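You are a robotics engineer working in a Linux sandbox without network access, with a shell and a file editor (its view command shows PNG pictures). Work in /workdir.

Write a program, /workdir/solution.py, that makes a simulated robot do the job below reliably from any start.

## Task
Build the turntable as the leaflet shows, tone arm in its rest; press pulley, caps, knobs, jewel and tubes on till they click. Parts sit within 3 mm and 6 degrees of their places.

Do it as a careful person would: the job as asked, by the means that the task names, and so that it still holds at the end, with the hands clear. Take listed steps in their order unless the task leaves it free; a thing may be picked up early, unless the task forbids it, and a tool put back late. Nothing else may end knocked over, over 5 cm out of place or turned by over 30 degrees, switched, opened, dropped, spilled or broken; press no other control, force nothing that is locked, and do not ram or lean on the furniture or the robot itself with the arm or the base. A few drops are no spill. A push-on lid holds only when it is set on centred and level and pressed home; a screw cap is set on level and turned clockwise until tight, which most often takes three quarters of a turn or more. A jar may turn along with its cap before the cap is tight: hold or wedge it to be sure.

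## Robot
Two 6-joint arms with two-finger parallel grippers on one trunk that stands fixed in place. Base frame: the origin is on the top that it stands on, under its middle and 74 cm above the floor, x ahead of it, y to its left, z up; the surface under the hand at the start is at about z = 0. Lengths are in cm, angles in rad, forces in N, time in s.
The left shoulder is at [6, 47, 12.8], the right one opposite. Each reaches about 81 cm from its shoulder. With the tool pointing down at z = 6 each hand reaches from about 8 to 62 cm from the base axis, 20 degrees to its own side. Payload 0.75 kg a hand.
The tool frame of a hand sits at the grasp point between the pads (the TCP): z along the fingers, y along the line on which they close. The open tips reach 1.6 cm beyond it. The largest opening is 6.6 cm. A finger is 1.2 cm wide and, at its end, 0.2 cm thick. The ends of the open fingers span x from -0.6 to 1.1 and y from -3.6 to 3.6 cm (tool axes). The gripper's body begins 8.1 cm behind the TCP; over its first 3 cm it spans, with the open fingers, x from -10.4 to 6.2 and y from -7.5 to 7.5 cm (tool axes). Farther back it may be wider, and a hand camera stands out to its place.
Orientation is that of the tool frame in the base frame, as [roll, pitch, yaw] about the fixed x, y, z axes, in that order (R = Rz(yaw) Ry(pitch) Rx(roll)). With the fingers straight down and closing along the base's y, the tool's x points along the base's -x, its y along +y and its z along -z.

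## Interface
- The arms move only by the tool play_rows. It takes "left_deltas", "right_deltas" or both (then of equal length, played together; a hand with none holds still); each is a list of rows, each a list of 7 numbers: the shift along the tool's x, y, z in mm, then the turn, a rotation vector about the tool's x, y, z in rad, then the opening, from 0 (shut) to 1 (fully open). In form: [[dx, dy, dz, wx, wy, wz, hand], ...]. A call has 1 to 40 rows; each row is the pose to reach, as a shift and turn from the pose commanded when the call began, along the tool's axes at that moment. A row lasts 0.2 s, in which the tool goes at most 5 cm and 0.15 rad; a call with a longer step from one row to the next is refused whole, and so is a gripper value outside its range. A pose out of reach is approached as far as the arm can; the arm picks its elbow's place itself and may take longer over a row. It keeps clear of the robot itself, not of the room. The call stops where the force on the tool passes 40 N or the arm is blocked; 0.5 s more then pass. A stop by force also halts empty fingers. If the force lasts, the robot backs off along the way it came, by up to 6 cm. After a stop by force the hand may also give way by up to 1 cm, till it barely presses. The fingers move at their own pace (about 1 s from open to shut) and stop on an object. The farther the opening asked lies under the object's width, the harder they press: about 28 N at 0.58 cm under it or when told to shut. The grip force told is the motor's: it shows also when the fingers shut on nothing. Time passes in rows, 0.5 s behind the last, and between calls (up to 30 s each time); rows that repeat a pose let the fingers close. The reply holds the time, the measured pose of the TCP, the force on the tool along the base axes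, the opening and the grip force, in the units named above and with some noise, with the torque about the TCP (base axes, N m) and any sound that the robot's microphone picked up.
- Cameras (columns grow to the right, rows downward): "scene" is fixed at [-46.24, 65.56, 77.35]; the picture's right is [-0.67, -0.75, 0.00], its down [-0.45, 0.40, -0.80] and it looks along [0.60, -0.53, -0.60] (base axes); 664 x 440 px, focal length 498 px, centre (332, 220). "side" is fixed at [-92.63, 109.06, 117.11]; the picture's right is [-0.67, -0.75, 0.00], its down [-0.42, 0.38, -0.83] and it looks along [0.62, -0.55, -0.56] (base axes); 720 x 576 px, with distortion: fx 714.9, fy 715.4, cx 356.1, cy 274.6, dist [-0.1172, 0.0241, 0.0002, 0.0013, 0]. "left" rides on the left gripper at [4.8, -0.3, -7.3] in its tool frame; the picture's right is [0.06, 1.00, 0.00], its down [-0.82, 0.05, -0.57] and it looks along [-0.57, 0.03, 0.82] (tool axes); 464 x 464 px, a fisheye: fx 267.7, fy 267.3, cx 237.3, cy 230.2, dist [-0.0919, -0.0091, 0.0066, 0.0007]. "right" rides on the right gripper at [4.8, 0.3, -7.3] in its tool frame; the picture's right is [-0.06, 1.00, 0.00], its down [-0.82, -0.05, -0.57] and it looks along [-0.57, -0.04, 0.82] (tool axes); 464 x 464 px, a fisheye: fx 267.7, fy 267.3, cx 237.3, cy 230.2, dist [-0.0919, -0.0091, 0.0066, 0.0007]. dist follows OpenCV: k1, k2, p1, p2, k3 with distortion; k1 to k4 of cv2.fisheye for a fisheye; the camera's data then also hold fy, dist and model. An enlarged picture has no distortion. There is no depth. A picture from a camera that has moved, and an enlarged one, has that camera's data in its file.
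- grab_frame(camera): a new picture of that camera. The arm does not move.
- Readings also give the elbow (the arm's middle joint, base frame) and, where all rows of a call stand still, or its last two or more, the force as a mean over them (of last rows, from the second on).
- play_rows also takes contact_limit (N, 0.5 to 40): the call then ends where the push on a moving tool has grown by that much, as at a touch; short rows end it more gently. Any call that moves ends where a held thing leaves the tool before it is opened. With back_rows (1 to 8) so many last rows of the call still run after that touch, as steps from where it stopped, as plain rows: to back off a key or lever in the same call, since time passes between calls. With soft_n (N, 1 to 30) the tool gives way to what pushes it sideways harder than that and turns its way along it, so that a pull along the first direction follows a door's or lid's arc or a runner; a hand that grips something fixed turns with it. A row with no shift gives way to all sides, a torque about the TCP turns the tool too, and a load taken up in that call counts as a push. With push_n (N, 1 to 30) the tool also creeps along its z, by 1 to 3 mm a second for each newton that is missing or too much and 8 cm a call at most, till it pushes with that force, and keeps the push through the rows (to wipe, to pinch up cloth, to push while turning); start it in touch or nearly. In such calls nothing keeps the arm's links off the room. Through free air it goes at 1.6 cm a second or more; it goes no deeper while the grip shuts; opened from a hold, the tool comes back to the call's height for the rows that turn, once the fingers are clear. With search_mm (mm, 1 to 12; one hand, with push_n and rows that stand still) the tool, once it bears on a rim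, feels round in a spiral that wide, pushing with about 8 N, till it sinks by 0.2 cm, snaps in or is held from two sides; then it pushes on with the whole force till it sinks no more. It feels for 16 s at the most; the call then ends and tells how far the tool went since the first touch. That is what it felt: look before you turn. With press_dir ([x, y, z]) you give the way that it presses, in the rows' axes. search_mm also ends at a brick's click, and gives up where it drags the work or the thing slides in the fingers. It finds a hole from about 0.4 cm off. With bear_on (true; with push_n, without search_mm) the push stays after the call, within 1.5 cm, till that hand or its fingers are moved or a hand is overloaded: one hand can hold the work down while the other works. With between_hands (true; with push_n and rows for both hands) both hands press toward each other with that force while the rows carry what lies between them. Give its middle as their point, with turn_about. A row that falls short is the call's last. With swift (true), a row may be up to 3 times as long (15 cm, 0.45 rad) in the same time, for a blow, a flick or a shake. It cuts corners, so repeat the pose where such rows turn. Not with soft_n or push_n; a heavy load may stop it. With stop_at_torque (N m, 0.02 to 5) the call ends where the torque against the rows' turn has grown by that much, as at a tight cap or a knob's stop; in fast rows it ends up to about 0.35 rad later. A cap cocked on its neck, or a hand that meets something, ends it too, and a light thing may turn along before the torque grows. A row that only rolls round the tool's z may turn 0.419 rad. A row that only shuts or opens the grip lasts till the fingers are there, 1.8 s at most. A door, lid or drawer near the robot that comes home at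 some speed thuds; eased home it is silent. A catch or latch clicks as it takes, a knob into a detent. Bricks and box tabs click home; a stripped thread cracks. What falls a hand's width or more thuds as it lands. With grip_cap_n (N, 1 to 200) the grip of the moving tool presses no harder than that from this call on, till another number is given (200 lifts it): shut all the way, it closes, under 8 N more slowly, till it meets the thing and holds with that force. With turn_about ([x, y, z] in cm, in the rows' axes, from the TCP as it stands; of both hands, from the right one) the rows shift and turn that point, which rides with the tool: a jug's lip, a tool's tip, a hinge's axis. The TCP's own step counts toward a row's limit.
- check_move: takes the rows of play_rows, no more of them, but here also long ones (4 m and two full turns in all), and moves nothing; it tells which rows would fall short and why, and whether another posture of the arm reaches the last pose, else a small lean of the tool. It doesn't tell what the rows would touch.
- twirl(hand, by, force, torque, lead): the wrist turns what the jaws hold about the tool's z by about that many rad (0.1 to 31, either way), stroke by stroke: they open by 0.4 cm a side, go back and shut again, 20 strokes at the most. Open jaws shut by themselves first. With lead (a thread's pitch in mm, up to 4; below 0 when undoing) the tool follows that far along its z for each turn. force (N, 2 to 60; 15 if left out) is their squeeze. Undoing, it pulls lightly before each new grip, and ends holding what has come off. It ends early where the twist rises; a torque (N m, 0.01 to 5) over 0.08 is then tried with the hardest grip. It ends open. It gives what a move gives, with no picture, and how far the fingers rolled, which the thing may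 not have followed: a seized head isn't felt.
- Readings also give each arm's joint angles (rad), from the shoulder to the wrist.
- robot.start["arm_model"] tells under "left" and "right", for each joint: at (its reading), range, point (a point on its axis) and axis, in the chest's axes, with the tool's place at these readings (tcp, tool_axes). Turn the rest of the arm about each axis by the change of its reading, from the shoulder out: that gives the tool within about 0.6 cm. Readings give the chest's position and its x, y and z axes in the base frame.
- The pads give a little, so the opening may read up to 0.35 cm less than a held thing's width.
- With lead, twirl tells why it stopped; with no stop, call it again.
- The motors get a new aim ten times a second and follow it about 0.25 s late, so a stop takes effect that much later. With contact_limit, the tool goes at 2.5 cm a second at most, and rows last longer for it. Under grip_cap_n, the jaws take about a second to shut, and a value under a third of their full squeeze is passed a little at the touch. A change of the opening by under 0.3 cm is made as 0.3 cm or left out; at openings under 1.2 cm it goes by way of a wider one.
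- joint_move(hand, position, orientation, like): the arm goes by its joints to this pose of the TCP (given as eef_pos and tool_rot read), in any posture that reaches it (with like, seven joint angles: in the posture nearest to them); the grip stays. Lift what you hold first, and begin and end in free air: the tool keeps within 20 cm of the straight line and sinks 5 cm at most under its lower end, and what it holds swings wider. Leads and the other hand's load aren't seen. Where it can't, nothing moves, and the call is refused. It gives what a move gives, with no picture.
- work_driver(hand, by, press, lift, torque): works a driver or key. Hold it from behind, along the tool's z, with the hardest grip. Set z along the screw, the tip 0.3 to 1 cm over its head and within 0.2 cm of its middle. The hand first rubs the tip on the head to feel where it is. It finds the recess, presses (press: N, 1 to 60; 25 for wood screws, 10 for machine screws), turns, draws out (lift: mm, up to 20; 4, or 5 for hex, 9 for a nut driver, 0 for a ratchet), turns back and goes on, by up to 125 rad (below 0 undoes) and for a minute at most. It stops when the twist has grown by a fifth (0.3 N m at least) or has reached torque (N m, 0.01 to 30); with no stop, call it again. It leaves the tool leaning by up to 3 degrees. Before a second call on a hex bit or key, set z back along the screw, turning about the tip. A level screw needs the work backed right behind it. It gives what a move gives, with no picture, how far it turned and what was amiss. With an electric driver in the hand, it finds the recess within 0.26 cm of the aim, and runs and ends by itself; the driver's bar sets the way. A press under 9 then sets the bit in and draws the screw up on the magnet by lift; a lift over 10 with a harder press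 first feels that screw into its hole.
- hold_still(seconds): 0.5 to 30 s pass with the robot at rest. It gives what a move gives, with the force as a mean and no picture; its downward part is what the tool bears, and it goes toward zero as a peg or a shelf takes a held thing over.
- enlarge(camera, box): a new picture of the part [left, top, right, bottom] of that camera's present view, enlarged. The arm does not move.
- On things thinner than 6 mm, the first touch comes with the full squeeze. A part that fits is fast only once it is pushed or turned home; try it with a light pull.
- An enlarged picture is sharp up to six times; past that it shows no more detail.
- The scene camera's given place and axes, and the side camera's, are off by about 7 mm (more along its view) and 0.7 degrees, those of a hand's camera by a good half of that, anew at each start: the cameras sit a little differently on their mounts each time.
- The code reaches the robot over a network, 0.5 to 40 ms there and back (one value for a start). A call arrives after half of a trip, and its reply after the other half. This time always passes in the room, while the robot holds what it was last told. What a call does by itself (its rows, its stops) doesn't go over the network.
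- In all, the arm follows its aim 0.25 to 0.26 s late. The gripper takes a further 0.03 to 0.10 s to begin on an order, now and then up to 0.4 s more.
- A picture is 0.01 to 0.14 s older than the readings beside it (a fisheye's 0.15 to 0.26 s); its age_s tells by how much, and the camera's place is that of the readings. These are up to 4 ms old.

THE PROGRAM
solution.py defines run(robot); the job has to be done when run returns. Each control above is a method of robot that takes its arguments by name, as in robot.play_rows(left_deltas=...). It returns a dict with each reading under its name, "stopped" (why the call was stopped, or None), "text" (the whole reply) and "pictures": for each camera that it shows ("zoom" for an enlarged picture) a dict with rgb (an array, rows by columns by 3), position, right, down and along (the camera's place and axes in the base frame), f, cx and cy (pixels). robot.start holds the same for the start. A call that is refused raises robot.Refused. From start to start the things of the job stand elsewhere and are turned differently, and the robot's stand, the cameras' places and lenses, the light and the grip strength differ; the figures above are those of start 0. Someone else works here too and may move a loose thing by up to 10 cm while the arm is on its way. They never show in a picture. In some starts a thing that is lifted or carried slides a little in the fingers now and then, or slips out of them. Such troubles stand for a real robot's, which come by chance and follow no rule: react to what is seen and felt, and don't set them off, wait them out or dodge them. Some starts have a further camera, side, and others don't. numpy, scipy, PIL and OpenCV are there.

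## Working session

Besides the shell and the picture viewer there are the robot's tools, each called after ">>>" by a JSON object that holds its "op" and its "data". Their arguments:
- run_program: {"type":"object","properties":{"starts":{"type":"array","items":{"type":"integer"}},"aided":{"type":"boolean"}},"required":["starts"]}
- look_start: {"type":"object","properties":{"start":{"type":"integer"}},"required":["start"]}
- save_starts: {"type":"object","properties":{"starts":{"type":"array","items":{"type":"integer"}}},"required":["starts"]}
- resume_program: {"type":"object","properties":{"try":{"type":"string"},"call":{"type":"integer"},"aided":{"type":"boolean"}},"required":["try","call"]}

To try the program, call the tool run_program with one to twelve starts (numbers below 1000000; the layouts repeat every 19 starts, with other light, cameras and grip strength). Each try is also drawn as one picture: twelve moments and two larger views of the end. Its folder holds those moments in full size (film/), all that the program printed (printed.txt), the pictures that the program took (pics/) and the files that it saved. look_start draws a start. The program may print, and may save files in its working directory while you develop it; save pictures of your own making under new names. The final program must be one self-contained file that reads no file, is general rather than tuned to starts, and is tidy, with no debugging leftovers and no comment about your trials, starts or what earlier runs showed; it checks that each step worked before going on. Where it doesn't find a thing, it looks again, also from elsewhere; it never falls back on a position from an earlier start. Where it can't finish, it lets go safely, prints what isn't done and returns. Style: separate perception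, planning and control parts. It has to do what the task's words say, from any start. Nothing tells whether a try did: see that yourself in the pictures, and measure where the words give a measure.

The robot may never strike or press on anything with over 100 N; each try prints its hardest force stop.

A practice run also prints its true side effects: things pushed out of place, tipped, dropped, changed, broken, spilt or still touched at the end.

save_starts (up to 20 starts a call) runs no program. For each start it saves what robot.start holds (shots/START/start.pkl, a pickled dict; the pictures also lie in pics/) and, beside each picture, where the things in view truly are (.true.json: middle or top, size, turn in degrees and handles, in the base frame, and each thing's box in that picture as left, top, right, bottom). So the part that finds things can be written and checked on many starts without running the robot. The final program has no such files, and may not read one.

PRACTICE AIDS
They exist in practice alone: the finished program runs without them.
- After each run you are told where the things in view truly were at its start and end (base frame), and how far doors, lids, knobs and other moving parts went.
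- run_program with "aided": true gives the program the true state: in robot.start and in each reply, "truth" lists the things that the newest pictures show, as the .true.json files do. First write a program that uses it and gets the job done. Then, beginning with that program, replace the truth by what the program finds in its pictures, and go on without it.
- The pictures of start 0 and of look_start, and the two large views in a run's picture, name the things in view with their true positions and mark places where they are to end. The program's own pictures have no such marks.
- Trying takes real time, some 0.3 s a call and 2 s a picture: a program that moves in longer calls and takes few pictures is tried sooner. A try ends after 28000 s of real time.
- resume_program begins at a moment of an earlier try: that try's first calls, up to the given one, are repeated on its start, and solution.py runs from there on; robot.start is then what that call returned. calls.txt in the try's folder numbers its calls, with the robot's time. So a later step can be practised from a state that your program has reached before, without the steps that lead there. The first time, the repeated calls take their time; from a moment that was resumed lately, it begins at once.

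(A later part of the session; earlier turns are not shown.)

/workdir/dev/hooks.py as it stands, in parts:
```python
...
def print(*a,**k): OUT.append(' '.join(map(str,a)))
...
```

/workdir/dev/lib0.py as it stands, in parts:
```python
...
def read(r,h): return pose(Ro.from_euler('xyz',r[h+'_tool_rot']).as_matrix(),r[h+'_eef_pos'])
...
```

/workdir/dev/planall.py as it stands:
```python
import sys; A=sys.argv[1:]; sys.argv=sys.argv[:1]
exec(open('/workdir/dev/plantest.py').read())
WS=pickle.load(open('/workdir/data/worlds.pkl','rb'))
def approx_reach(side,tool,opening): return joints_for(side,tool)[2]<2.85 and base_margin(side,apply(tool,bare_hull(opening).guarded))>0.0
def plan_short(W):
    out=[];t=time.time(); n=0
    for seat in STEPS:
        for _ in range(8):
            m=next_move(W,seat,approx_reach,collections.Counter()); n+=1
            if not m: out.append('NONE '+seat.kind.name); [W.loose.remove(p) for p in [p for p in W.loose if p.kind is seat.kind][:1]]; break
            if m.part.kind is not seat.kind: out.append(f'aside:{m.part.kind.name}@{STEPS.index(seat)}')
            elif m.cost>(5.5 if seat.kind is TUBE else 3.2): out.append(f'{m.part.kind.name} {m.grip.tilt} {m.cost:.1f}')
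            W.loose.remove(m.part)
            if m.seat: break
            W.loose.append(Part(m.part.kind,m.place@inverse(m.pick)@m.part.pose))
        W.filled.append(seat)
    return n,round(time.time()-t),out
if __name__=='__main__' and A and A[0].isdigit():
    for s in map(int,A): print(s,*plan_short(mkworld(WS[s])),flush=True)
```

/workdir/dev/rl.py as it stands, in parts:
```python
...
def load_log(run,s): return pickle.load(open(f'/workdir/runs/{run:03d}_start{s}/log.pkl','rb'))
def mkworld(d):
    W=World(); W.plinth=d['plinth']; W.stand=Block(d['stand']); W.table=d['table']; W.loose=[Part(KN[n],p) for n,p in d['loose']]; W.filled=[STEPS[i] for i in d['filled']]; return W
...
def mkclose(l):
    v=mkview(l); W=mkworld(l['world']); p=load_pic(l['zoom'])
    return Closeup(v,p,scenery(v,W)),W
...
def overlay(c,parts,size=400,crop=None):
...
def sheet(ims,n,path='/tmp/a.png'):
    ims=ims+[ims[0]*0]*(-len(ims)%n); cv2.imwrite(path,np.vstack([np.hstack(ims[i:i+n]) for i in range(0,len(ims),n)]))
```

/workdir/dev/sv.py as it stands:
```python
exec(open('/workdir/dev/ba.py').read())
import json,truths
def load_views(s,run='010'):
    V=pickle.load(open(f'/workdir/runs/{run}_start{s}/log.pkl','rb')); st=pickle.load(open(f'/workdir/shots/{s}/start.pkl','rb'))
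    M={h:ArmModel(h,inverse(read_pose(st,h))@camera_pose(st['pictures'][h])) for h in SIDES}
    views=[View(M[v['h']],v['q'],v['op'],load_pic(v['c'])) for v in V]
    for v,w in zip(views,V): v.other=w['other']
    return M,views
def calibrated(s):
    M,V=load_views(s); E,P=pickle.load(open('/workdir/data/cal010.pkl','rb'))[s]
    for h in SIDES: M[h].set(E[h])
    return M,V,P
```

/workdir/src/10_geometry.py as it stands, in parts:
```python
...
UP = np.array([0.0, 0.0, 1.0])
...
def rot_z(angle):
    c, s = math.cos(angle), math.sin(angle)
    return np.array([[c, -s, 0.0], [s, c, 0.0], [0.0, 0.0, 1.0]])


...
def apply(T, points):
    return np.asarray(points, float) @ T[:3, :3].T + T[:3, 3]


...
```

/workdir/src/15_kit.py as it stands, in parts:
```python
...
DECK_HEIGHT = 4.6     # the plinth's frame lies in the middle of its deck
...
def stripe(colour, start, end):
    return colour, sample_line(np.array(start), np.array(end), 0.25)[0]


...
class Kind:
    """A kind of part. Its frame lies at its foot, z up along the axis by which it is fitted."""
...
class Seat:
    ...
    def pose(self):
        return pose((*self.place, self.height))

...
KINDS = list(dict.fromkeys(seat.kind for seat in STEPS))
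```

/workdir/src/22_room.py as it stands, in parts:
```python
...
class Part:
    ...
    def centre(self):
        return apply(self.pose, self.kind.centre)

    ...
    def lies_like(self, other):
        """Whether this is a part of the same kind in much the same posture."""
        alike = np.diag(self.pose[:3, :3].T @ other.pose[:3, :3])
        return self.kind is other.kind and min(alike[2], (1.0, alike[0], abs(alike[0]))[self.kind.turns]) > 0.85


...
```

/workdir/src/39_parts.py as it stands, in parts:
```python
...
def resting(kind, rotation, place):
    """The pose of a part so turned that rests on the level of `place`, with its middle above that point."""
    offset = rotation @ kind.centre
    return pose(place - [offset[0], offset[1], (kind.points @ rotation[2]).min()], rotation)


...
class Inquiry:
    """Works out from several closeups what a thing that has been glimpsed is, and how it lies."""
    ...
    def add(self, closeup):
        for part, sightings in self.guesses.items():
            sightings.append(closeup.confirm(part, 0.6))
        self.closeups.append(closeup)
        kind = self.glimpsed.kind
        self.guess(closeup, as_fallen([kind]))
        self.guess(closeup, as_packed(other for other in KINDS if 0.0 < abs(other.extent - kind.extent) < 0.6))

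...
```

```bash
cd /workdir; cat dev/hooks.py dev/drops.py; grep -E "verdict" runs/03[67]_*/dev.txt | grep -E "motor|pillar|bearing|counterweight" | cut -c1-260 | head -50
```

```text
# ---- development hooks (never in the final program)
import pickle, time, traceback, base64, zlib
LOG=[]; CALLS=[]; DEV={}; RESUME=None
OUT=[]
import faulthandler; FAULT=open('fault.txt','w'); faulthandler.enable(FAULT)
def print(*a,**k): OUT.append(' '.join(map(str,a)))
def say(*a): print(*[np.round(x,2).tolist() if isinstance(x,(np.ndarray,float,np.floating)) else x for x in a])
def pack(c):
    c=dict(c); c['png']=cv2.imencode('.png',np.asarray(c.pop('rgb'))[...,::-1])[1]; return c
def hook(owner,name):
    def deco(f):
        old=owner[name] if isinstance(owner,dict) else getattr(owner,name)
        new=lambda *a,**k: f(old,*a,**k)
        owner.__setitem__(name,new) if isinstance(owner,dict) else setattr(owner,name,new)
    return deco
@hook(Picture,'__init__')
def _(old,self,data): old(self,data); self.data=data
def vdump(view):
    if not hasattr(view,'dump'): view.dump=dict(h=view.side,q=view.read,op=view.opening,c=pack(view.picture.data),nominal=view.model.nominal_camera)
    return dict(view=view.dump,errors=view.model.errors.copy())
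def wdump(w): return dict(plinth=w.plinth,stand=w.stand.corners,table=w.table,loose=[(p.kind.name,p.pose.copy()) for p in w.loose],filled=[STEPS.index(s) for s in w.filled])
def log(what,view=None,**k): LOG.append(dict(what=what,n=len(CALLS),step=DEV.get('step'),world=wdump(DEV['rig'].world),**(vdump(view) if view else {}),**k))
class Counting:
    def __init__(self,robot): self._r=robot
    def __getattr__(self,name):
        f=getattr(self._r,name)
        if name in('start','Refused') or not callable(f): return f
        def g(**k):
            c=dict(name=name,step=DEV.get('step'),phase=DEV.get('phase')); CALLS.append(c); r=f(**k)
            if name in('play_rows','joint_move'):
                c.update({x:r.get(x) for x in('time_s','stopped','heard')})
                if r['stopped'] or r.get('heard') not in(None,'snap'): say('   !',len(CALLS),c['phase'],(r['stopped'] or '')[:90],r.get('heard'))
                if 'short' in r['text']: say('   ! short',len(CALLS),c['phase'],r['text'][max(0,r['text'].index('short')-80):][:200].replace('\n',' | '))
            if name=='check_move': c['text']=r['text']
            if r.get('truth'): c['truth']=r['truth']
            faulthandler.dump_traceback_later(900,file=FAULT)
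            return r
        return g
@hook(Arm,'jump')
def _(old,self,q):
    if self.aim is not None: say('   jump',self.side,len(CALLS),np.degrees(self.aim-self.read))
    old(self,q)
@hook(Rig,'__init__')
def _(old,self,robot,world): DEV['rig']=self; old(self,robot,world)
@hook(Arm,'note')
def _(old,self,r):
    old(self,r); s=self.side
    if CALLS: CALLS[-1].update(side=s,aim=None if self.aim is None else self.aim.copy(),read=self.read,op=self.opening,F=r[s+'_contact_force'],T=r[s+'_wrist_torque'],grip=r[s+'_grip_force'])
@hook(Rig,'look')
def _(old,self,side):
    v=old(self,side); a=self.arms[side]; log('look',v,phase=DEV.get('phase'),load=a.load and (a.load.kind.name,a.load.pose.copy())); return v
@hook(Rig,'zoom')
def _(old,self,view,point,radius):
    p=old(self,view,point,radius); log('zoom',view,zoom=pack(p.data),point=point,radius=radius); return p
def phased(cls,name):
    @hook(cls,name)
    def _(old,*a,**k):
        was=DEV.get('phase'); DEV['phase']=name
        try: return old(*a,**k)
        finally: DEV['phase']=was
for n in('pick','put_down','insert','poke','slide_down','press_home','check_fitted','empty_hand','let_go'): phased(Fitter,n)
for n in('search','calibrate','search_deck'): phased(Scout,n)
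def snapshot(f):
    r=f.rig; return dict(world=wdump(r.world),working=r.working,arms={s:dict(nominal=a.model.nominal_camera,errors=a.model.errors.copy(),aim=a.aim.copy(),jaws=a.jaws,trim=a.trim.copy(),known=a.aim_known) for s,a in r.arms.items()})
@hook(Fitter,'fit')
def _(old,self,seat):
    i=DEV['step']=STEPS.index(seat)
    if self.world.is_done(seat): return
    if i>=DEV.get('until',99): raise Defeat('dev stop')
    log('step',state=snapshot(self)); say(i,seat.kind.name,'call',len(CALLS)); return old(self,seat)
@hook(Fitter,'choose')
def _(old,self,*a):
    t=time.process_time(); m=old(self,*a); say(' move',m.part.kind.name if m.part.kind is not STEPS[DEV['step']].kind else '',m.grip.side,m.grip.hold.spin,m.grip.tilt,'up' if m.part.pose[2,2]>.7 else 'DOWN' if m.part.pose[2,2]<-.7 else 'ly','seat' if m.seat else 'relay',m.part.centre,'cost',m.cost,'cpu',round(time.process_time()-t)); log('move',kind=m.part.kind.name,pose=m.part.pose.copy(),pick=m.pick,place=m.place); return m
@hook(Closeup,'refine')
def _(old,self,part):
    s=old(self,part)
    if DEV.get('phase')=='pick': say(' hover',s.score,s.part.centre)
    return s
@hook(globals(),'sight_held')
def _(old,view,load):
    g,f=old(view,load); d=difference(g,load.pose); say(' held',f.support,d[:3],np.degrees(d[3:]).round(0)); return g,f
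@hook(globals(),'fit_edges')
def _(old,*a,**k): f=old(*a,**k); DEV.setdefault('fits',[]).append(f.support); del DEV['fits'][:-9]; return f
@hook(globals(),'showing_through')
def _(old,*a): DEV['thru']=r=old(*a); return r
@hook(globals(),'sight_fitted')
def _(old,view,pic,world,seat):
    d=old(view,pic,world,seat); n=len(np.arange(0.0, seat.mouth - seat.height + 0.4, 0.8)); say(' after',max(DEV['fits'][-n:]),DEV['thru'],*(('NONE',) if d is None else (d[:3],np.degrees(d[3:]).round(0)))); return d
@hook(Fitter,'slide_down')
def _(old,self,arm,way,*a):
    k=len(CALLS); off=lambda q: way.foot(tool_pose(arm.side,arm.model.true_joints(q)))-way.home[:3,3]
    try: return old(self,arm,way,*a)
    finally: say(' down',off(CALLS[k-1]['read']),[round(float(off(c['read'])[2]),2) for c in CALLS[k:] if 'read' in c],off(arm.read)[:2]); DEV['way']=way
@hook(Fitter,'press_home')
def _(old,self,arm,tool,point,pushes):
    k=len(CALLS); off=lambda q: apply(tool_pose(arm.side,arm.model.true_joints(q)),point)-apply(tool,point)
    try: return old(self,arm,tool,point,pushes)
    finally: say(' press',*[' '.join([','.join(str(int(x)) for x in c['F']),'('+','.join(str(int(round(100*x))) for x in off(c['read']))+')',c['heard'] or '']) for c in CALLS[k-1:] if 'read' in c],'CLICK' if self.rig.clicked else '')
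@hook(Planner,'best_poke')
def _(old,self):
    r=old(self); say(' poke',r and r[0]); return r
for nm in('survey','find_again','search_deck'):
  @hook(Scout,nm)
  def _(old,self,*a,nm=nm,**k):
    n=len(CALLS); m=[x.name for x in self.world.missing()]; r=old(self,*a,**k); say(' search',nm,m if len(m)<5 else len(m),'->',[x.name for x in self.world.missing()],'calls',len(CALLS)-n); return r
def truly(p):
    T=[t for c in CALLS[-14:] for t in c.get('truth',[]) if p.kind.name in t['name'] and math.dist(t['centre'],p.centre)<1.5]
    return f"TRUE{T[-1]['tilt']}" if T else ''
def told(p): return f'{p.kind.name} t{np.degrees(np.arccos(p.pose[2,2].clip(-1,1))):.0f} {p.centre.round(1).tolist()} {truly(p)}'
@hook(Scout,'believe')
def _(old,self,S,fallen):
    n=len(self.hints); r=old(self,S,fallen)
    if len(self.hints)>n: s=self.hints[-1]; say('  hint',told(s.part),f'e{s.edges:.2f} c{s.colours:.2f} g{s.ground:.2f}={s.score:.2f}','call',len(CALLS))
    return r
@hook(Inquiry,'verdict')
def _(old,self):
    r=old(self); say('  verdict',len(self.closeups),r[0] and told(r[0]),r[1],r[2],'call',len(CALLS)); return r
@hook(Arm,'play')
def _(old,self,aims):
    try: old(self,aims)
    finally: CALLS[-1]['aim2']=self.aim.copy()
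@hook(globals(),'run')
def _(old,robot):
    try:
        if RESUME:
            S=pickle.loads(zlib.decompress(base64.b64decode(RESUME))); KN={k.name:k for k in KINDS}; CALLS.extend(dict(name='old',step=None) for _ in range(S['n']))
            def begin(rig):
                W,d=rig.world,S['world']; W.plinth=d['plinth']; W.stand=Block(d['stand']); W.table=d['table']; W.loose=[Part(KN[n],p) for n,p in d['loose']]; W.filled=[STEPS[i] for i in d['filled']]; W.clicked=[s for s in W.filled if STEPS.index(s) not in S.get('unclicked',())]; rig.working=S['working']
                for s,a in rig.arms.items():
                    d=S['arms'][s]; a.model.nominal_camera=d['nominal']; a.model.set(d['errors']); a.aim,a.jaws,a.trim,a.aim_known=d['aim'],d['jaws'],d['trim'],d['known']
            robot.start.setdefault('pictures',{})
            for s in SIDES: robot.start['pictures'].setdefault(s,dict(position=[0,0,0],right=[1,0,0],down=[0,1,0],along=[0,0,1]))
            Rig.begin=begin; Scout.survey=lambda self: self.last_view.update({s:self.rig.look(s) for s in SIDES})
        old(Counting(robot))
    except Exception: print(traceback.format_exc()[-900:])
    log('end'); pickle.dump(LOG,open('log.pkl','wb')); pickle.dump(CALLS,open('calls.pkl','wb'))
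    open('dev.txt','w').write('\n'.join(OUT)+'\n'); import sys; sys.stdout.write(OUT[-1][:150])

# drops each part (of the steps in DEV['drop']) once on its way; goes on after a defeat
DEV.setdefault('drop',set(range(20))); DEV.setdefault('seed',0)
@hook(Arm,'rows_to')
def _(old,self,aims,jaws):
    rows=old(self,aims,jaws)
    if DEV.get('step') in DEV['drop'] and DEV.get('phase') in('insert','put_down') and self.load and len(rows)>12:
        DEV['drop'].discard(DEV['step']); R=np.random.default_rng([DEV['seed'],DEV['step'],int(abs(self.model.errors[0])*1e4)])
        k=int(R.integers(3,7) if R.random()<0.5 else R.integers(5,len(rows)-6)); DEV['aim']=aims[k+3]
        rows=[r[:6]+[jaws if i<k else 1.0] for i,r in enumerate(rows[:k+4])]; say('  DROP row',k,'of',len(aims),tool_pose(self.side,aims[k+1])[:3,3].round())
    return rows
@hook(Arm,'play')
def _(old,self,aims):
    try: old(self,aims)
    finally:
        if 'aim' in DEV: self.aim=DEV.pop('aim').copy(); CALLS[-1]['aim2']=self.aim.copy()
@hook(Rig,'look')
def _(old,self,side):
    if len(CALLS)>DEV.get('cap',1e9): raise Defeat('dev call cap')
    return old(self,side)
@hook(Fitter,'fit')
def _(old,self,seat):
    DEV['cap']=len(CALLS)+DEV.get('most',220)
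    try: old(self,seat)
    except Defeat as e:
        if 'dev stop' in str(e): raise
        say('  DEFEAT',e); DEV['cap']=1e9; self.stand_down(); self.in_doubt=None
        if STEPS.index(seat) in(0,3,14,17,18): raise
runs/036_start13/dev.txt:  verdict 1 counterweight t0 [40.0, -2.1, 0.7] TRUE0 0.68 0.27 call 58
runs/036_start13/dev.txt:  verdict 2 counterweight t0 [40.3, -1.7, 0.7] TRUE0 0.51 0.08 call 62
runs/036_start13/dev.txt:  verdict 1 motor t0 [9.0, 3.4, 2.5] TRUE0 0.66 0.29 call 85
runs/036_start13/dev.txt:  verdict 2 motor t0 [9.0, 3.4, 2.5] TRUE0 0.69 0.29 call 89
runs/036_start13/dev.txt:  verdict 1 motor pulley t0 [23.4, -16.9, 0.9] TRUE0 0.68 0.1 call 125
runs/036_start13/dev.txt:  verdict 2 motor pulley t0 [24.0, -16.7, 0.8] TRUE0 0.66 0.1 call 129
runs/036_start13/dev.txt:  verdict 1 thrust bearing t0 [41.9, 51.8, 0.7] TRUE0 0.72 0.29 call 397
runs/036_start13/dev.txt:  verdict 2 thrust bearing t0 [41.9, 52.0, 0.6] TRUE0 0.74 0.26 call 400
runs/036_start13/dev.txt:  verdict 1 motor t0 [25.0, 21.5, 6.8]  0.44 0.09 call 1233
runs/036_start17/dev.txt:  verdict 1 counterweight t0 [19.9, -40.4, 0.6] TRUE0 0.76 0.3 call 54
runs/036_start17/dev.txt:  verdict 1 motor pulley t0 [22.7, -14.1, 0.9] TRUE0 0.72 0.15 call 133
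runs/036_start17/dev.txt:  verdict 2 motor pulley t0 [22.7, -14.1, 0.9] TRUE0 0.72 0.15 call 137
runs/036_start17/dev.txt:  verdict 1 thrust bearing t0 [38.2, 25.2, 0.7] TRUE0 0.75 0.33 call 214
runs/036_start17/dev.txt:  verdict 2 thrust bearing t0 [38.3, 25.1, 0.7] TRUE0 0.71 0.22 call 217
runs/036_start17/dev.txt:  verdict 1 arm pillar t0 [22.4, -18.5, 3.0] TRUE0 0.8 0.52 call 824
runs/036_start17/dev.txt:  verdict 2 arm pillar t0 [22.1, -18.5, 2.9] TRUE0 0.75 0.43 call 828
runs/036_start17/dev.txt:  verdict 1 counterweight t0 [20.0, -40.2, 0.7] TRUE0 0.73 0.31 call 912
runs/036_start2/dev.txt:  verdict 1 motor pulley t0 [32.2, -38.0, 0.9] TRUE0 0.71 0.1 call 133
runs/036_start2/dev.txt:  verdict 2 motor pulley t0 [32.2, -38.0, 0.9] TRUE0 0.72 0.13 call 136
runs/036_start2/dev.txt:  verdict 1 thrust bearing t0 [25.2, 21.6, 0.5] TRUE180 0.67 0.22 call 205
runs/036_start2/dev.txt:  verdict 2 thrust bearing t0 [25.3, 21.9, 0.7] TRUE180 0.69 0.21 call 209
runs/036_start6/dev.txt:  verdict 1 motor t0 [45.5, 4.6, 2.5] TRUE0 0.67 0.17 call 84
runs/036_start6/dev.txt:  verdict 2 motor t0 [45.6, 4.7, 2.5] TRUE0 0.66 0.24 call 88
runs/036_start6/dev.txt:  verdict 1 motor pulley t0 [24.9, -34.1, 0.9] TRUE0 0.69 0.09 call 122
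runs/036_start6/dev.txt:  verdict 2 motor pulley t0 [24.9, -34.1, 0.9] TRUE0 0.7 0.12 call 125
runs/036_start6/dev.txt:  verdict 1 thrust bearing t0 [12.9, 16.7, 0.6] TRUE0 0.72 0.27 call 210
runs/036_start6/dev.txt:  verdict 2 thrust bearing t0 [13.0, 16.7, 0.7] TRUE0 0.72 0.29 call 214
runs/036_start6/dev.txt:  verdict 1 arm pillar t90 [41.1, -58.0, 1.4] TRUE90 0.54 0.1 call 1408
runs/036_start6/dev.txt:  verdict 2 arm pillar t90 [41.2, -58.0, 1.3] TRUE90 0.63 0.19 call 1411
runs/036_start6/dev.txt:  verdict 1 counterweight t0 [26.4, -20.4, 0.7] TRUE0 0.75 0.3 call 1500
runs/036_start6/dev.txt:  verdict 2 counterweight t0 [26.5, -20.4, 0.7] TRUE0 0.71 0.32 call 1503
runs/037_start37/dev.txt:  verdict 1 motor pulley t0 [32.3, -34.6, 0.8]  0.73 0.1 call 101
runs/037_start37/dev.txt:  verdict 2 motor pulley t0 [32.3, -34.7, 0.8]  0.7 0.12 call 104
runs/037_start41/dev.txt:  verdict 1 arm pillar t90 [45.3, 15.5, 6.0]  0.42 0.01 call 558
runs/037_start41/dev.txt:  verdict 2 arm pillar t90 [45.3, 15.5, 6.0]  0.36 0.0 call 562
runs/037_start41/dev.txt:  verdict 3 arm pillar t90 [46.1, 14.4, 5.9]  0.31 0.01 call 565
runs/037_start41/dev.txt:  verdict 2 arm pillar t90 [38.5, 23.0, 10.1]  0.27 0.01 call 652
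runs/037_start41/dev.txt:  verdict 1 arm pillar t90 [47.3, -4.5, 1.3]  0.43 0.08 call 672
runs/037_start41/dev.txt:  verdict 2 arm pillar t90 [47.3, -4.5, 1.3]  0.41 0.08 call 676
runs/037_start41/dev.txt:  verdict 3 arm pillar t90 [49.1, -5.5, 1.3]  0.47 0.06 call 679
runs/037_start42/dev.txt:  verdict 1 motor pulley t0 [40.0, -39.4, 0.9]  0.69 0.08 call 90
runs/037_start42/dev.txt:  verdict 2 motor pulley t0 [40.0, -39.4, 0.9]  0.69 0.07 call 93
runs/037_start44/dev.txt:  verdict 1 motor t90 [40.1, 6.2, 6.2]  0.45 0.04 call 88
runs/037_start44/dev.txt:  verdict 2 motor t90 [40.0, 4.5, 6.2]  0.37 0.04 call 92
runs/037_start44/dev.txt:  verdict 3 motor t90 [40.0, 4.5, 6.2]  0.36 0.03 call 96
runs/037_start44/dev.txt:  verdict 1 motor t90 [42.5, 6.0, 1.6]  0.52 0.14 call 118
runs/037_start44/dev.txt:  verdict 2 motor t90 [42.5, 6.0, 1.6]  0.34 0.01 call 122
runs/037_start44/dev.txt:  verdict 3 motor t90 [41.6, 5.3, 1.6]  0.35 0.02 call 125
runs/037_start44/dev.txt:  verdict 1 motor t90 [41.7, 4.1, 1.6]  0.46 0.03 call 131
runs/037_start44/dev.txt:  verdict 2 motor t90 [42.6, 5.9, 1.6]  0.38 0.03 call 135
```

```bash
cd /workdir; cat dev/rl.py | head -50; cat > dev/inq2.py <<'EOF'
# inq2.py run:start:call ... : lists the best guesses of an inspection
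import sys; A=sys.argv[1:]; sys.argv=sys.argv[:1]
exec(open('/workdir/dev/rl.py').read()); import time; cv2.setNumThreads(1)
if os.environ.get('X'): exec(open(os.environ['X']).read())
ims=[]; Ls={}
def told(p): return f'{p.kind.name} t{np.degrees(np.arccos(p.pose[2,2].clip(-1,1))):.0f} h{np.degrees(np.arctan2(p.pose[1,2],p.pose[0,2])):.0f} {p.centre.round(1).tolist()}'
for a in A:
    r,s,n,*k=a.split(':'); r,s,n=int(r),int(s),int(n)
    if (r,s) not in Ls: Ls={(r,s):load_log(r,s)}
    Z=[l for l in Ls[r,s] if l['what']=='zoom' and n<=l['n']<n+14]; Z=[l for l in Z if np.allclose(l['point'],Z[0]['point'])]
    kind=min(KINDS,key=lambda k:abs(k.extent+2-Z[0]['radius'])); p=Z[0]['point']; level=0.0 if p[2]<4.6 else DECK_HEIGHT if p[2]<8.8 else 8.8
    R=min(kind.rests,key=lambda R:abs(apply(resting(kind,R,UP*level),kind.centre)[2]-p[2])); g=Part(kind,resting(kind,R,np.array([p[0],p[1],level])))
    I=Inquiry(mkworld(Z[0]['world']),g)
    for l in Z: I.add(mkclose(l)[0])
    print(a); seen=[]
    for q,S in sorted(I.guesses.items(),key=lambda e:-np.mean([x.score for x in e[1]])):
        if any(q.lies_like(o) for o in seen) or len(seen)>=2: continue
        seen.append(q); print('  ',told(q),f'{np.mean([x.score for x in S]):.2f}',*[f'| e{x.edges:.2f} c{x.colours:.2f} g{x.ground:.2f}' for x in S])
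        ims+=([overlay(c,[x.part],230,x.part.kind.extent*1.3) for c,x in zip(I.closeups,S)]+[np.zeros((230,230,3),np.uint8)]*2)[:3]
if ims: sheet(ims,6,os.environ.get('OUT','/tmp/a.png'))
EOF
cat > /tmp/x1.py <<'EOF'
@functools.cache
def marks(self, lying):
    paint = list(self.paint)
    if lying and self.polished:
        paint = [stripe("steel", *[rot_z(turn) @ [-r - 0.005, 0.0, z] for r, z in cone])
                  for solid in self.solids for cone in solid.cones if cone[1][1] > cone[0][1] + 0.3
                  for turn in (-0.5, 0.0, 0.5)]
    return np.concatenate([points for _, points in paint]), [colour for colour, points in paint for _ in points]
Kind.marks=marks
EOF
(OUT=/tmp/b.png python3 dev/inq2.py 37:44:176 36:6:1408 37:41:672 37:41:558 > /tmp/o1.txt 2>&1 &  X=/tmp/x1.py python3 dev/inq2.py 37:44:176 36:6:1408 37:41:672 37:41:558 > /tmp/o2.txt 2>&1; wait); cat /tmp/o1.txt /tmp/o2.txt
```

```text
exec(open('/workdir/dev/sv.py').read())
import os
KN={k.name:k for k in KINDS}
def load_log(run,s): return pickle.load(open(f'/workdir/runs/{run:03d}_start{s}/log.pkl','rb'))
def mkworld(d):
    W=World(); W.plinth=d['plinth']; W.stand=Block(d['stand']); W.table=d['table']; W.loose=[Part(KN[n],p) for n,p in d['loose']]; W.filled=[STEPS[i] for i in d['filled']]; return W
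_vc={}
def mkview(l):
    d=l['view']
    if len(_vc)>20: _vc.clear()
    if id(d) not in _vc:
        m=ArmModel(d['h'],d['nominal']); _vc[id(d)]=(d,View(m,d['q'],d['op'],load_pic(d['c'])))
    v=_vc[id(d)][1]; v.model.set(l['errors']); return v
def scenery(v,W,without=None):
    o=SIDES[v.side=='left']; return W.furniture()+BASE_PLATES+W.things(without)+whole_arm(o,parking(o))+arm_links(v.side,v.model.true_joints(v.read))[:2]
def mkclose(l):
    v=mkview(l); W=mkworld(l['world']); p=load_pic(l['zoom'])
    return Closeup(v,p,scenery(v,W)),W
def tdist(s,name,c):
    L=[np.array(t['centre'])-c for t in truths.load(s%19) if name in t['name']]
    return min(L,key=np.linalg.norm) if L else None
def overlay(c,parts,size=400,crop=None):
    im=np.clip(c.picture.rgb[...,::-1],0,255).astype(np.uint8); back=inverse(c.camera); x0=y0=0; w=im.shape[1]
    if crop:
        loc=apply(back,parts[0].centre); m=c.picture.project(loc); w=int(min(2*crop*c.picture.scale(loc),im.shape[0])); x0,y0=np.clip(m-w/2,0,im.shape[0]-w).astype(int); im=im[y0:y0+w,x0:x0+w]
    k=size/w; im=cv2.resize(im,(size,size),interpolation=cv2.INTER_CUBIC)
    for p,col in zip(parts,[(0,0,255),(255,0,0),(0,255,255)]*9):
        pts=edges_in(c.picture,p.kind.solids,back@p.pose,c.screens,pitch=7/k)[0]
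        for u in (c.picture.project(apply(back@p.pose,pts))+0.5-[x0,y0])*k: cv2.circle(im,tuple(u.astype(int).tolist()),1,col,-1)
    return im
def crop(l,point,r,size=250,text=''):
    v=mkview(l); pic=load_pic(l['zoom']) if l['what']=='zoom' else v.picture; loc=apply(inverse(v.camera),point); m=pic.project(loc); w=max(int(2*r*pic.scale(loc)),8)
    im=cv2.resize(cv2.getRectSubPix(np.clip(pic.rgb[...,::-1],0,255).astype(np.uint8).copy(),(w,w),tuple(map(float,m))),(size,size),interpolation=cv2.INTER_CUBIC)
    cv2.putText(im,text or str(l['n']),(3,14),0,0.5,(0,255,255),1); return im
def sheet(ims,n,path='/tmp/a.png'):
    ims=ims+[ims[0]*0]*(-len(ims)%n); cv2.imwrite(path,np.vstack([np.hstack(ims[i:i+n]) for i in range(0,len(ims),n)]))
37:44:176
   motor t90 h-4 [42.6, 5.0, 1.7] 0.52 | e0.40 c0.86 g0.69 | e0.30 c0.83 g0.72
   motor t90 h176 [41.4, 5.1, 1.7] 0.52 | e0.54 c0.55 g0.66 | e0.42 c0.45 g0.70
36:6:1408
   arm pillar t90 h7 [41.2, -58.0, 1.3] 0.63 | e0.41 c0.82 g0.93 | e0.67 c0.50 g0.97
   arm pillar t90 h-173 [39.1, -58.3, 1.3] 0.46 | e0.46 c0.60 g0.90 | e0.23 c0.34 g0.94
37:41:672
   arm pillar t90 h-37 [48.7, -7.2, 1.3] 0.38 | e0.09 c0.45 g0.92 | e0.30 c0.78 g0.95 | e0.20 c0.75 g0.92
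   arm rest t0 h-176 [47.1, -2.5, 2.9] 0.31 | e0.11 c0.31 g1.00 | e0.12 c0.18 g1.00 | e0.43 c0.36 g1.00
37:41:558
37:44:176
   motor t90 h176 [41.4, 5.1, 1.7] 0.60 | e0.54 c0.87 g0.66 | e0.42 c0.72 g0.70
   motor t90 h-4 [42.6, 5.0, 1.7] 0.52 | e0.40 c0.86 g0.69 | e0.30 c0.83 g0.72
36:6:1408
   arm pillar t90 h7 [41.2, -58.0, 1.3] 0.63 | e0.41 c0.82 g0.93 | e0.67 c0.50 g0.97
   arm pillar t90 h-173 [39.3, -58.2, 1.3] 0.47 | e0.46 c0.60 g0.91 | e0.24 c0.42 g0.94
37:41:672
   arm pillar t90 h-37 [48.7, -7.2, 1.3] 0.38 | e0.09 c0.45 g0.92 | e0.30 c0.78 g0.95 | e0.20 c0.75 g0.92
   arm rest t0 h-176 [47.1, -2.5, 2.9] 0.31 | e0.11 c0.31 g1.00 | e0.12 c0.18 g1.00 | e0.43 c0.36 g1.00
37:41:558
```

```bash
cd /workdir; cat dev/drop2.sh; cat dev/drop2.py 2>/dev/null; cat dev/ed.py; cat src/20_hand.py; sed -n 1,110p src/50_routes.py
```

```text
export OMP_NUM_THREADS=1 OPENBLAS_NUM_THREADS=1; cd /workdir; n=$1; shift
python3 dev/droptest.py seed=0 n=$n "$@" > /tmp/a.txt 2>&1 & python3 dev/droptest.py seed=$n n=$n "$@" > /tmp/b.txt 2>&1; wait; cat /tmp/a.txt /tmp/b.txt > /tmp/ab.txt; grep -c ok /tmp/ab.txt; grep -v " ok " /tmp/ab.txt | sort -k3
def sub(path, a, b):
    path='/workdir/'+path; s=open(path).read(); assert s.count(a)==1,(path,a[:60],s.count(a)); open(path,'w').write(s.replace(a,b))
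def between(path, a, b, new):
    "replace from the start of a up to (not including) b; b None = end of file"
    path='/workdir/'+path; s=open(path).read(); assert s.count(a)==1,(path,a[:60],s.count(a)); i=s.index(a); j=len(s) if b is None else s.index(b,i); open(path,'w').write(s[:i]+new+s[j:])
# =============================================================================
# The hand's shape, in the tool frame
# =============================================================================

TIP_X, TIP_Z = 0.33, 1.6      # middle of the fingertips' ends
PINCH = np.array([TIP_X, 0.0, TIP_Z - 0.3])     # the point of the tool that is put on a part's axis
FULL_OPENING = 6.6

# Sections through one shut finger, from the tip back: (z, least x, most x, inner y, outer y).
FINGER_SECTIONS = [(TIP_Z, -0.19, 0.85, -0.01, 0.04), (-2.0, -1.5, 1.62, 0.355, 1.51),
                   (-4.8, -3.2, 3.5, 0.6, 2.8), (-7.3, -2.8, 3.0, 0.5, 2.8)]

HAND_BODY = [box((-3.4, 3.6), (-7.7, 7.7), (-9.9, -7.35)),       # rail
             box((-11.2, -3.0), (-2.5, 2.5), (-14.0, -9.0)),     # bracket
             box((-3.2, 3.2), (-3.5, 3.5), (-22.0, -9.9)),       # wrist
             box((3.0, 6.4), (-1.4, 1.4), (-9.6, -7.0))]         # camera


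@functools.lru_cache(maxsize=64)
def fingers(opening):
    """The solids of both fingers; the first two are the tips, with the edges that the hand's camera sees."""
    solids = []
    for pair in zip(FINGER_SECTIONS, FINGER_SECTIONS[1:]):
        corners = np.array([(x, y + opening / 2, z) for z, x0, x1, y0, y1 in pair for y in (y0, y1) for x in (x0, x1)])
        solids += [Block(corners * [1, side, 1], [(0, 1), (0, 4), (3, 7)]) for side in (1, -1)]
    return solids


# =============================================================================
# Planning: clearance, routes and viewpoints
# =============================================================================

CRUISE_GAP = 2.0      # kept from everything between two places
LOWEST_CRUISE = 7.0   # of the empty hand above the table, which clears any part that is not where it was seen
LONGEST_REACH = 59.6  # from the shoulder to the wrist
EASY_BEND = 2.09      # of the wrist, well short of its stop


class Hull:
    """What moves with the tool, in its frame: the fingers, the hand's body and any load."""

    BODY_POINTS = np.concatenate([solid.surface(1.5) for solid in HAND_BODY])
    GUARDED_BODY = np.concatenate([solid.edges(None, 1.0)[0] for solid in HAND_BODY[::2]])     # what the robot watches

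    def __init__(self, opening, load=()):
        self.near = fingers(round(opening, 1)) + list(load)
        self.points = np.concatenate([self.BODY_POINTS] + [solid.surface(0.6) for solid in self.near])
        self.guarded = np.concatenate([self.GUARDED_BODY] + [solid.corners for solid in self.near[:4]])
        self.loaded = bool(load)


@functools.lru_cache(maxsize=64)
def bare_hull(opening):
    return Hull(opening)


def nearest(solids, points, most):
    """The least distance of the points from the solids, if that is less than `most`."""
    centres = np.array([solid.centre for solid in solids])
    reaches = np.array([solid.extent for solid in solids]) + max(most, 0.0)
    close = np.square(points) @ np.ones(3) - 2 * centres @ points.T < (reaches ** 2 - np.square(centres).sum(1))[:, None]
    return min([most] + [solids[i].distance(points[close[i]]).min() for i in np.flatnonzero(close.any(1))])


class Obstacles:
    """All that one arm must keep clear of. Gaps are counted from the nearest that is safe for each kind of thing."""

    FOOTING = 0.3     # the fingertips may come this much nearer to what they reach down to

    def __init__(self, side, world, without=None):
        things = world.things(without)
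        self.side, self.table = side, world.table
        self.points = np.concatenate([np.zeros((0, 3))] + [solid.surface(0.3) for solid in things if solid.slim])
        self.broad = moved([solid for solid in things if not solid.slim] + BASE_PLATES, pose(-self.FOOTING * UP))
        self.furniture = world.furniture() + other_arm(side)

    def from_walls(self, points):
        (_, back), (right, left) = self.table
        return min(back - points[:, 0].max(), left - points[:, 1].max(), points[:, 1].min() - right)

    def gap(self, q, hull, most=CRUISE_GAP):
        """The clearance of the arm at these joint angles, up to `most`."""
        _, joints, T = joint_frames(self.side, q)
        hand = apply(T, hull.points)
        knee = SHOULDER[self.side] + 30.0 * rot_z(q[0]) @ rot_y(q[1])[:, 2]
        links = np.array([knee, *np.linspace(joints[2], joints[3], 6)])
        most = min(most, hand[:, 2].min() + self.FOOTING, self.from_walls(hand) - 1.0, self.from_walls(links) - 2.5)
        most = min(most, base_margin(self.side, apply(T, hull.guarded)) + 0.7)
        most = nearest(self.furniture, hand, most + 0.8) - 0.8
        most = nearest(self.furniture + self.broad, links, most + 4.0) - 4.0
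        most = nearest(self.broad, hand, most)
        points = apply(inverse(T), self.points[np.abs(self.points - T[:3, 3]).max(1) < 24])
        most = nearest(hull.near, points, most)
        return nearest(HAND_BODY, points, most + 0.5) - 0.5


def straight(side, start, end, step=1.0):
    """Joint angles along a straight move of the tool, without its start."""
    whole = difference(end, start)
    count = max(1, math.ceil(np.linalg.norm(whole[:3]) / step), math.ceil(np.linalg.norm(whole[3:]) / 0.05))
    return [joints_for(side, nudged(start, whole * k / count)) for k in range(1, count + 1)]


def raised(side, T, height, widest=math.inf):
    """T brought up to this height. It sets out in the plane between the fingers, slants away from the arm's base
    if that is near, and is drawn in as far as the arm's length, the bend of its wrist or `widest` asks."""
    most_bend = max(joints_for(side, T)[4] + 0.005, EASY_BEND)
    rise, away = max(height - T[2, 3], 0.0), (T[:3, 3] - SHOULDER[side]) * [1, 1, 0]
    edgewise = unit(np.cross(T[:3, 1], UP))
    slant = np.clip(min(0.7 * rise, 2 * (15.0 - np.linalg.norm(away))), 0.0, 4.0) * (T[2, 3] < 10.0)
    sideways = T[:3, 1] * [-1, -1, 0] * T[2, 1] / max(1 - T[2, 1] ** 2, 0.4) * min(rise, 1.5)
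    T = shifted(T, UP * rise + sideways + edgewise * (edgewise @ unit(away)) * slant)
    wrist = T[:3, 3] - WRIST_TO_TOOL * T[:3, 2] - SHOULDER[side]
    out = math.hypot(wrist[0], wrist[1])
    allowed = min(out, widest, math.sqrt(max(LONGEST_REACH ** 2 - wrist[2] ** 2, 1.0)))
    for left in np.arange(allowed, 0.0, -0.25):
        drawn_in = shifted(T, wrist * [1, 1, 0] * (left / out - 1))
        if joints_for(side, drawn_in)[4] < most_bend:
            return drawn_in
    return T


def rising(side, T, height):
    """Joint angles from T up to this height."""
    knee = raised(side, T, min(height, T[2, 3] + 5.0))
    return [joints_for(side, T)] + straight(side, T, knee) + straight(side, knee, raised(side, T, height))


def route(obstacles, start, goal, hull):
    """Joint angles from `start` straight up, across at the least height that is clear, and straight down to `goal`."""
    side = obstacles.side
    ends = tool_pose(side, start), tool_pose(side, goal)
    lowest = min(T[2, 3] for T in ends)
    if not hull.loaded and np.linalg.norm((ends[0] - ends[1])[:2, 3]) > 3.0:
        lowest = max(lowest, *(T[2, 3] - apply(T, hull.points)[:, 2].min() + LOWEST_CRUISE for T in ends))
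    options = [(height, widest) for widest in (math.inf, 42.0, 30.0) for height in np.arange(lowest, 36.0, 2.0)]
    options.sort(key=lambda option: option[0] + max(60.0 - option[1], 0.0) / 3)
    slack = 0.01 + np.max([[0.04, 0.0, 0.1, 0.04, 0.0, 0.04], *np.subtract([start, goal], JOINT_HIGH),
```

```bash
cd /workdir; cat dev/droptest.py; sed -n 110,225p src/50_routes.py
```

```text
# droptest.py seed=N n=N [kinds=a,b] : can a part that has fallen near where it was taken (or on the way) be planned for?
exec(open('/workdir/dev/planall.py').read())
opt=dict(a.split('=') for a in A); names=opt.get('kinds','').replace('_',' ').split(',') if 'kinds' in opt else [k.name for k in KINDS]
def case(i):
    R=np.random.default_rng(i)
    while True:
        s=int(R.integers(19)); kind=KN[names[i%len(names)]]; W=mkworld(WS[s]); seat=[x for x in STEPS if x.kind is kind][-1]
        own=[p for p in W.loose if p.kind is kind]
        if not own: continue
        src=own[R.integers(len(own))].centre; W.filled=STEPS[:STEPS.index(seat)]; W.loose=[p for p in W.loose if KINDS.index(p.kind)>KINDS.index(kind)]
        for p in W.loose: p.can_wait=True
        f=0 if R.random()<0.6 else R.random(); c=src+f*((W.plinth@seat.pose)[:3,3]-src)+R.normal(0,5,3); c[2]=DECK_HEIGHT*(W.beyond_deck(c)<0)
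        if c[2] and STEPS[14] in W.filled and math.dist(apply(inverse(W.plinth),c)[:2],SPINDLE)<9: c[2]+=4.2
        P=postures(kind,True); u=R.random(); z=1 if u<0.1 else -1 if u<0.3 and kind not in(MOTOR,PILLAR,TUBE,REST,PLATTER) else 0
        P=[r for r in P if abs(r[2,2]-z)<0.1]
        if not P or (z==0 and kind in(IDLER,DRUM)): continue
        p=Part(kind,resting(kind,P[R.integers(len(P))],c),True); pts=apply(p.pose,kind.points)
        if min(so.distance(pts+0.05*UP).min() for so in W.things()+W.furniture()+BASE_PLATES)<0 or not inside(pts,W.table,1).all(): continue
        W.loose.append(p); return s,W,seat,p,z
if 'n' in opt or 'only' in opt:
  for i in (map(int,opt['only'].split(',')) if 'only' in opt else range(int(opt['seed']),int(opt['seed'])+int(opt['n']))):
    s,W,seat,p,z=case(i); t=time.time(); m=next_move(W,seat,approx_reach,collections.Counter())
    r=min(np.linalg.norm((p.centre-x)[:2]) for x in SHOULDER.values())
    print(i,'ok' if m else 'NONE',p.kind.name.replace(' ','_'),z,'L',s,p.centre.round(0),f'r{r:.0f} deck{W.beyond_deck(p.centre):.1f}',f'{m.cost:.1f}' if m else f'take {Planner(W,p,approx_reach,collections.Counter()).cost_to_take():.1f}',f'{time.time()-t:.0f}s',flush=True)
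    slack = 0.01 + np.max([[0.04, 0.0, 0.1, 0.04, 0.0, 0.04], *np.subtract([start, goal], JOINT_HIGH),
                           *np.subtract(JOINT_LOW, [start, goal])], 0)
    best = (-math.inf, None)
    for height, widest in options:
        rises = [rising(side, T, height) for T in ends]
        turns = [joints_for(side, raised(side, T, height, widest)) for T in ends]
        corners = [rises[0][-1], *turns, rises[1][-1]]
        across = [q for a, b in zip(corners, corners[1:]) for q in swing(side, a, b)]
        if not all(within_limits(q, slack) for q in rises[0] + turns + rises[1]):
            continue
        least = CRUISE_GAP
        for q in across[::-2] + [corners[0]]:
            least = obstacles.gap(q, hull, least)
            if least <= best[0]:
                break
        else:
            best = least, rises[0] + across + rises[1][::-1]
            if least > CRUISE_GAP - 1e-6:
                break
    return best[1] if best[0] > 0.2 else None


def swing(side, start, end):
    """Joint angles from `start` (left out) to `end`, all joints moving evenly."""
    count = math.ceil(np.abs((end - start) * [40, 40, 30, 14, 14, 8]).max() + 1e-9)
    return list(np.linspace(start, end, count + 1)[1:])


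def paced(side, path, speed=3.6):
    """The path in rows of at most `speed` cm that start and end gently."""
    poses = [tool_pose(side, q) for q in path]
    steps = [difference(b, a) for a, b in zip(poses, poses[1:])]
    along = np.cumsum([0.0] + [max(np.linalg.norm(step[:3]), 31 * np.linalg.norm(step[3:])) for step in steps])
    first, last, step = [0.0], [along[-1]], speed / 8
    while last[-1] - first[-1] > 2 * step:
        last.append(last[-1] - step)
        first.append(first[-1] + step)
        step = min(step * 1.8, speed)
    if last[-1] - first[-1] > step:
        first.append((first[-1] + last[-1]) / 2)
    return list(np.stack([np.interp(first[1:] + last[::-1], along, angles) for angles in np.transpose(path)], 1))


def parking(side):
    heading = -0.15 if side == "left" else 0.15
    return joints_for(side, hand_down(SHOULDER[side] * [1, 1, 0] + rot_z(heading) @ [25.0, 0.0, 27.0], heading))


def other_arm(side):
    """The solids of the other arm, which is parked while this one works."""
    other = SIDES[side == "left"]
    return whole_arm(other, parking(other))


def viewpoints(obstacles, camera, target, distances, leans=(-0.25, 0.0, 0.2, 0.4, 0.6), rolls=(0, 90, -90, 160, -160)):
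    """Joint angles at which the hand's camera has `target` in the clear part of its picture."""
    side, hull = obstacles.side, bare_hull(FULL_OPENING)
    for distance, lean, roll in itertools.product(distances, leans, rolls):
        turn = hand_down(target, heading_to(side, target), lean)[:3, :3] @ rot_z(math.radians(roll))
        q = joints_for(side, pose(target - turn @ (camera[:3, 3] + distance * unit(np.array([-0.15, 0.0, 1.0]))), turn))
        if within_limits(q) and q[2] < 2.55 and obstacles.gap(q, hull) > CRUISE_GAP - 1e-6:
            yield q


class Coverage:
    """How badly each place on the table still needs to be looked at."""

    def __init__(self, world, about=None):
        self.world = world
        self.cells = level_grid(((-6.0, 72.0), TABLE_AREA[1]), 2.0, 1.0)
        if about is None:
            self.need = np.where(inside(self.cells, ((1.0, 62.0), (-66.0, 72.0))), 1.0, 0.1)
        else:
            self.need = 0.003 + np.exp(-((self.cells - about)[..., :2] ** 2).sum(-1) / 300)
        self.tried = []

    def open_need(self):
        flat = self.cells.reshape(-1, 3)
        taken = np.min([solid.distance(flat - 0.7 * UP) for solid in self.world.furniture() + BASE_PLATES
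                        + self.world.things()], 0) < 0.0
        return self.need * ~taken.reshape(self.need.shape) * inside(self.cells, self.world.table, 3.0)

    def quality(self, view, q, solids):
        """How well each cell would show to the camera of `view` at these joint angles, 0 to 1."""
        camera = tool_pose(view.side, q) @ view.model.camera
        to_eye = camera[:3, 3] - self.cells
        worth = np.clip(4 * unit(to_eye)[..., 2] - 2.3, 0, 1) * np.clip((66 - np.linalg.norm(to_eye, axis=-1)) / 15, 0, 1)
        worth *= view.sample(~widened(~view.clear, 12), self.cells, camera) * view.picture.shows(
            apply(inverse(camera), self.cells), 14.0)
        worth[worth > 0] *= ~hidden_by(solids, camera[:3, 3], self.cells[worth > 0] - 0.9 * UP)
        return worth

    def best_view(self, views, obstacles, scenery):
        """The arm and joint angles for the next look. The arguments hold, by arm, any view of its camera,
        its obstacles and the solids that may stand in its camera's way."""
        need = self.open_need()
        target = self.cells[np.unravel_index(np.argmax(cv2.GaussianBlur(need, (0, 0), 3)), need.shape)]
        options = []
        for side in SIDES:
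            for q in viewpoints(obstacles[side], views[side].model.camera, target, (40.0, 28.0)):
                seen_before = sum(side == other and np.abs(q - past).max() < 0.3 for other, past in self.tried)
                options.append(((need * self.quality(views[side], q, scenery[side])).sum() / 4 ** seen_before, side, q))
        self.need *= 1 - 0.3 * np.exp(-((self.cells - target) ** 2).sum(-1) / 100)
        if not options:
            return None
        self.tried.append(max(options, key=lambda option: option[0])[1:])
        return self.tried[-1]

    def strike(self, view, solids, unknown):
        """Takes off what the view has shown, but for the places of the spots that are still unknown."""
        self.need *= 1 - 0.97 * self.quality(view, view.model.true_joints(view.read), solids)
        for spot in unknown:
            close = np.linalg.norm(self.cells - spot.point, axis=-1) < 3.0
            self.need[close] = np.maximum(self.need[close], 3.0 / len(self.tried))
```

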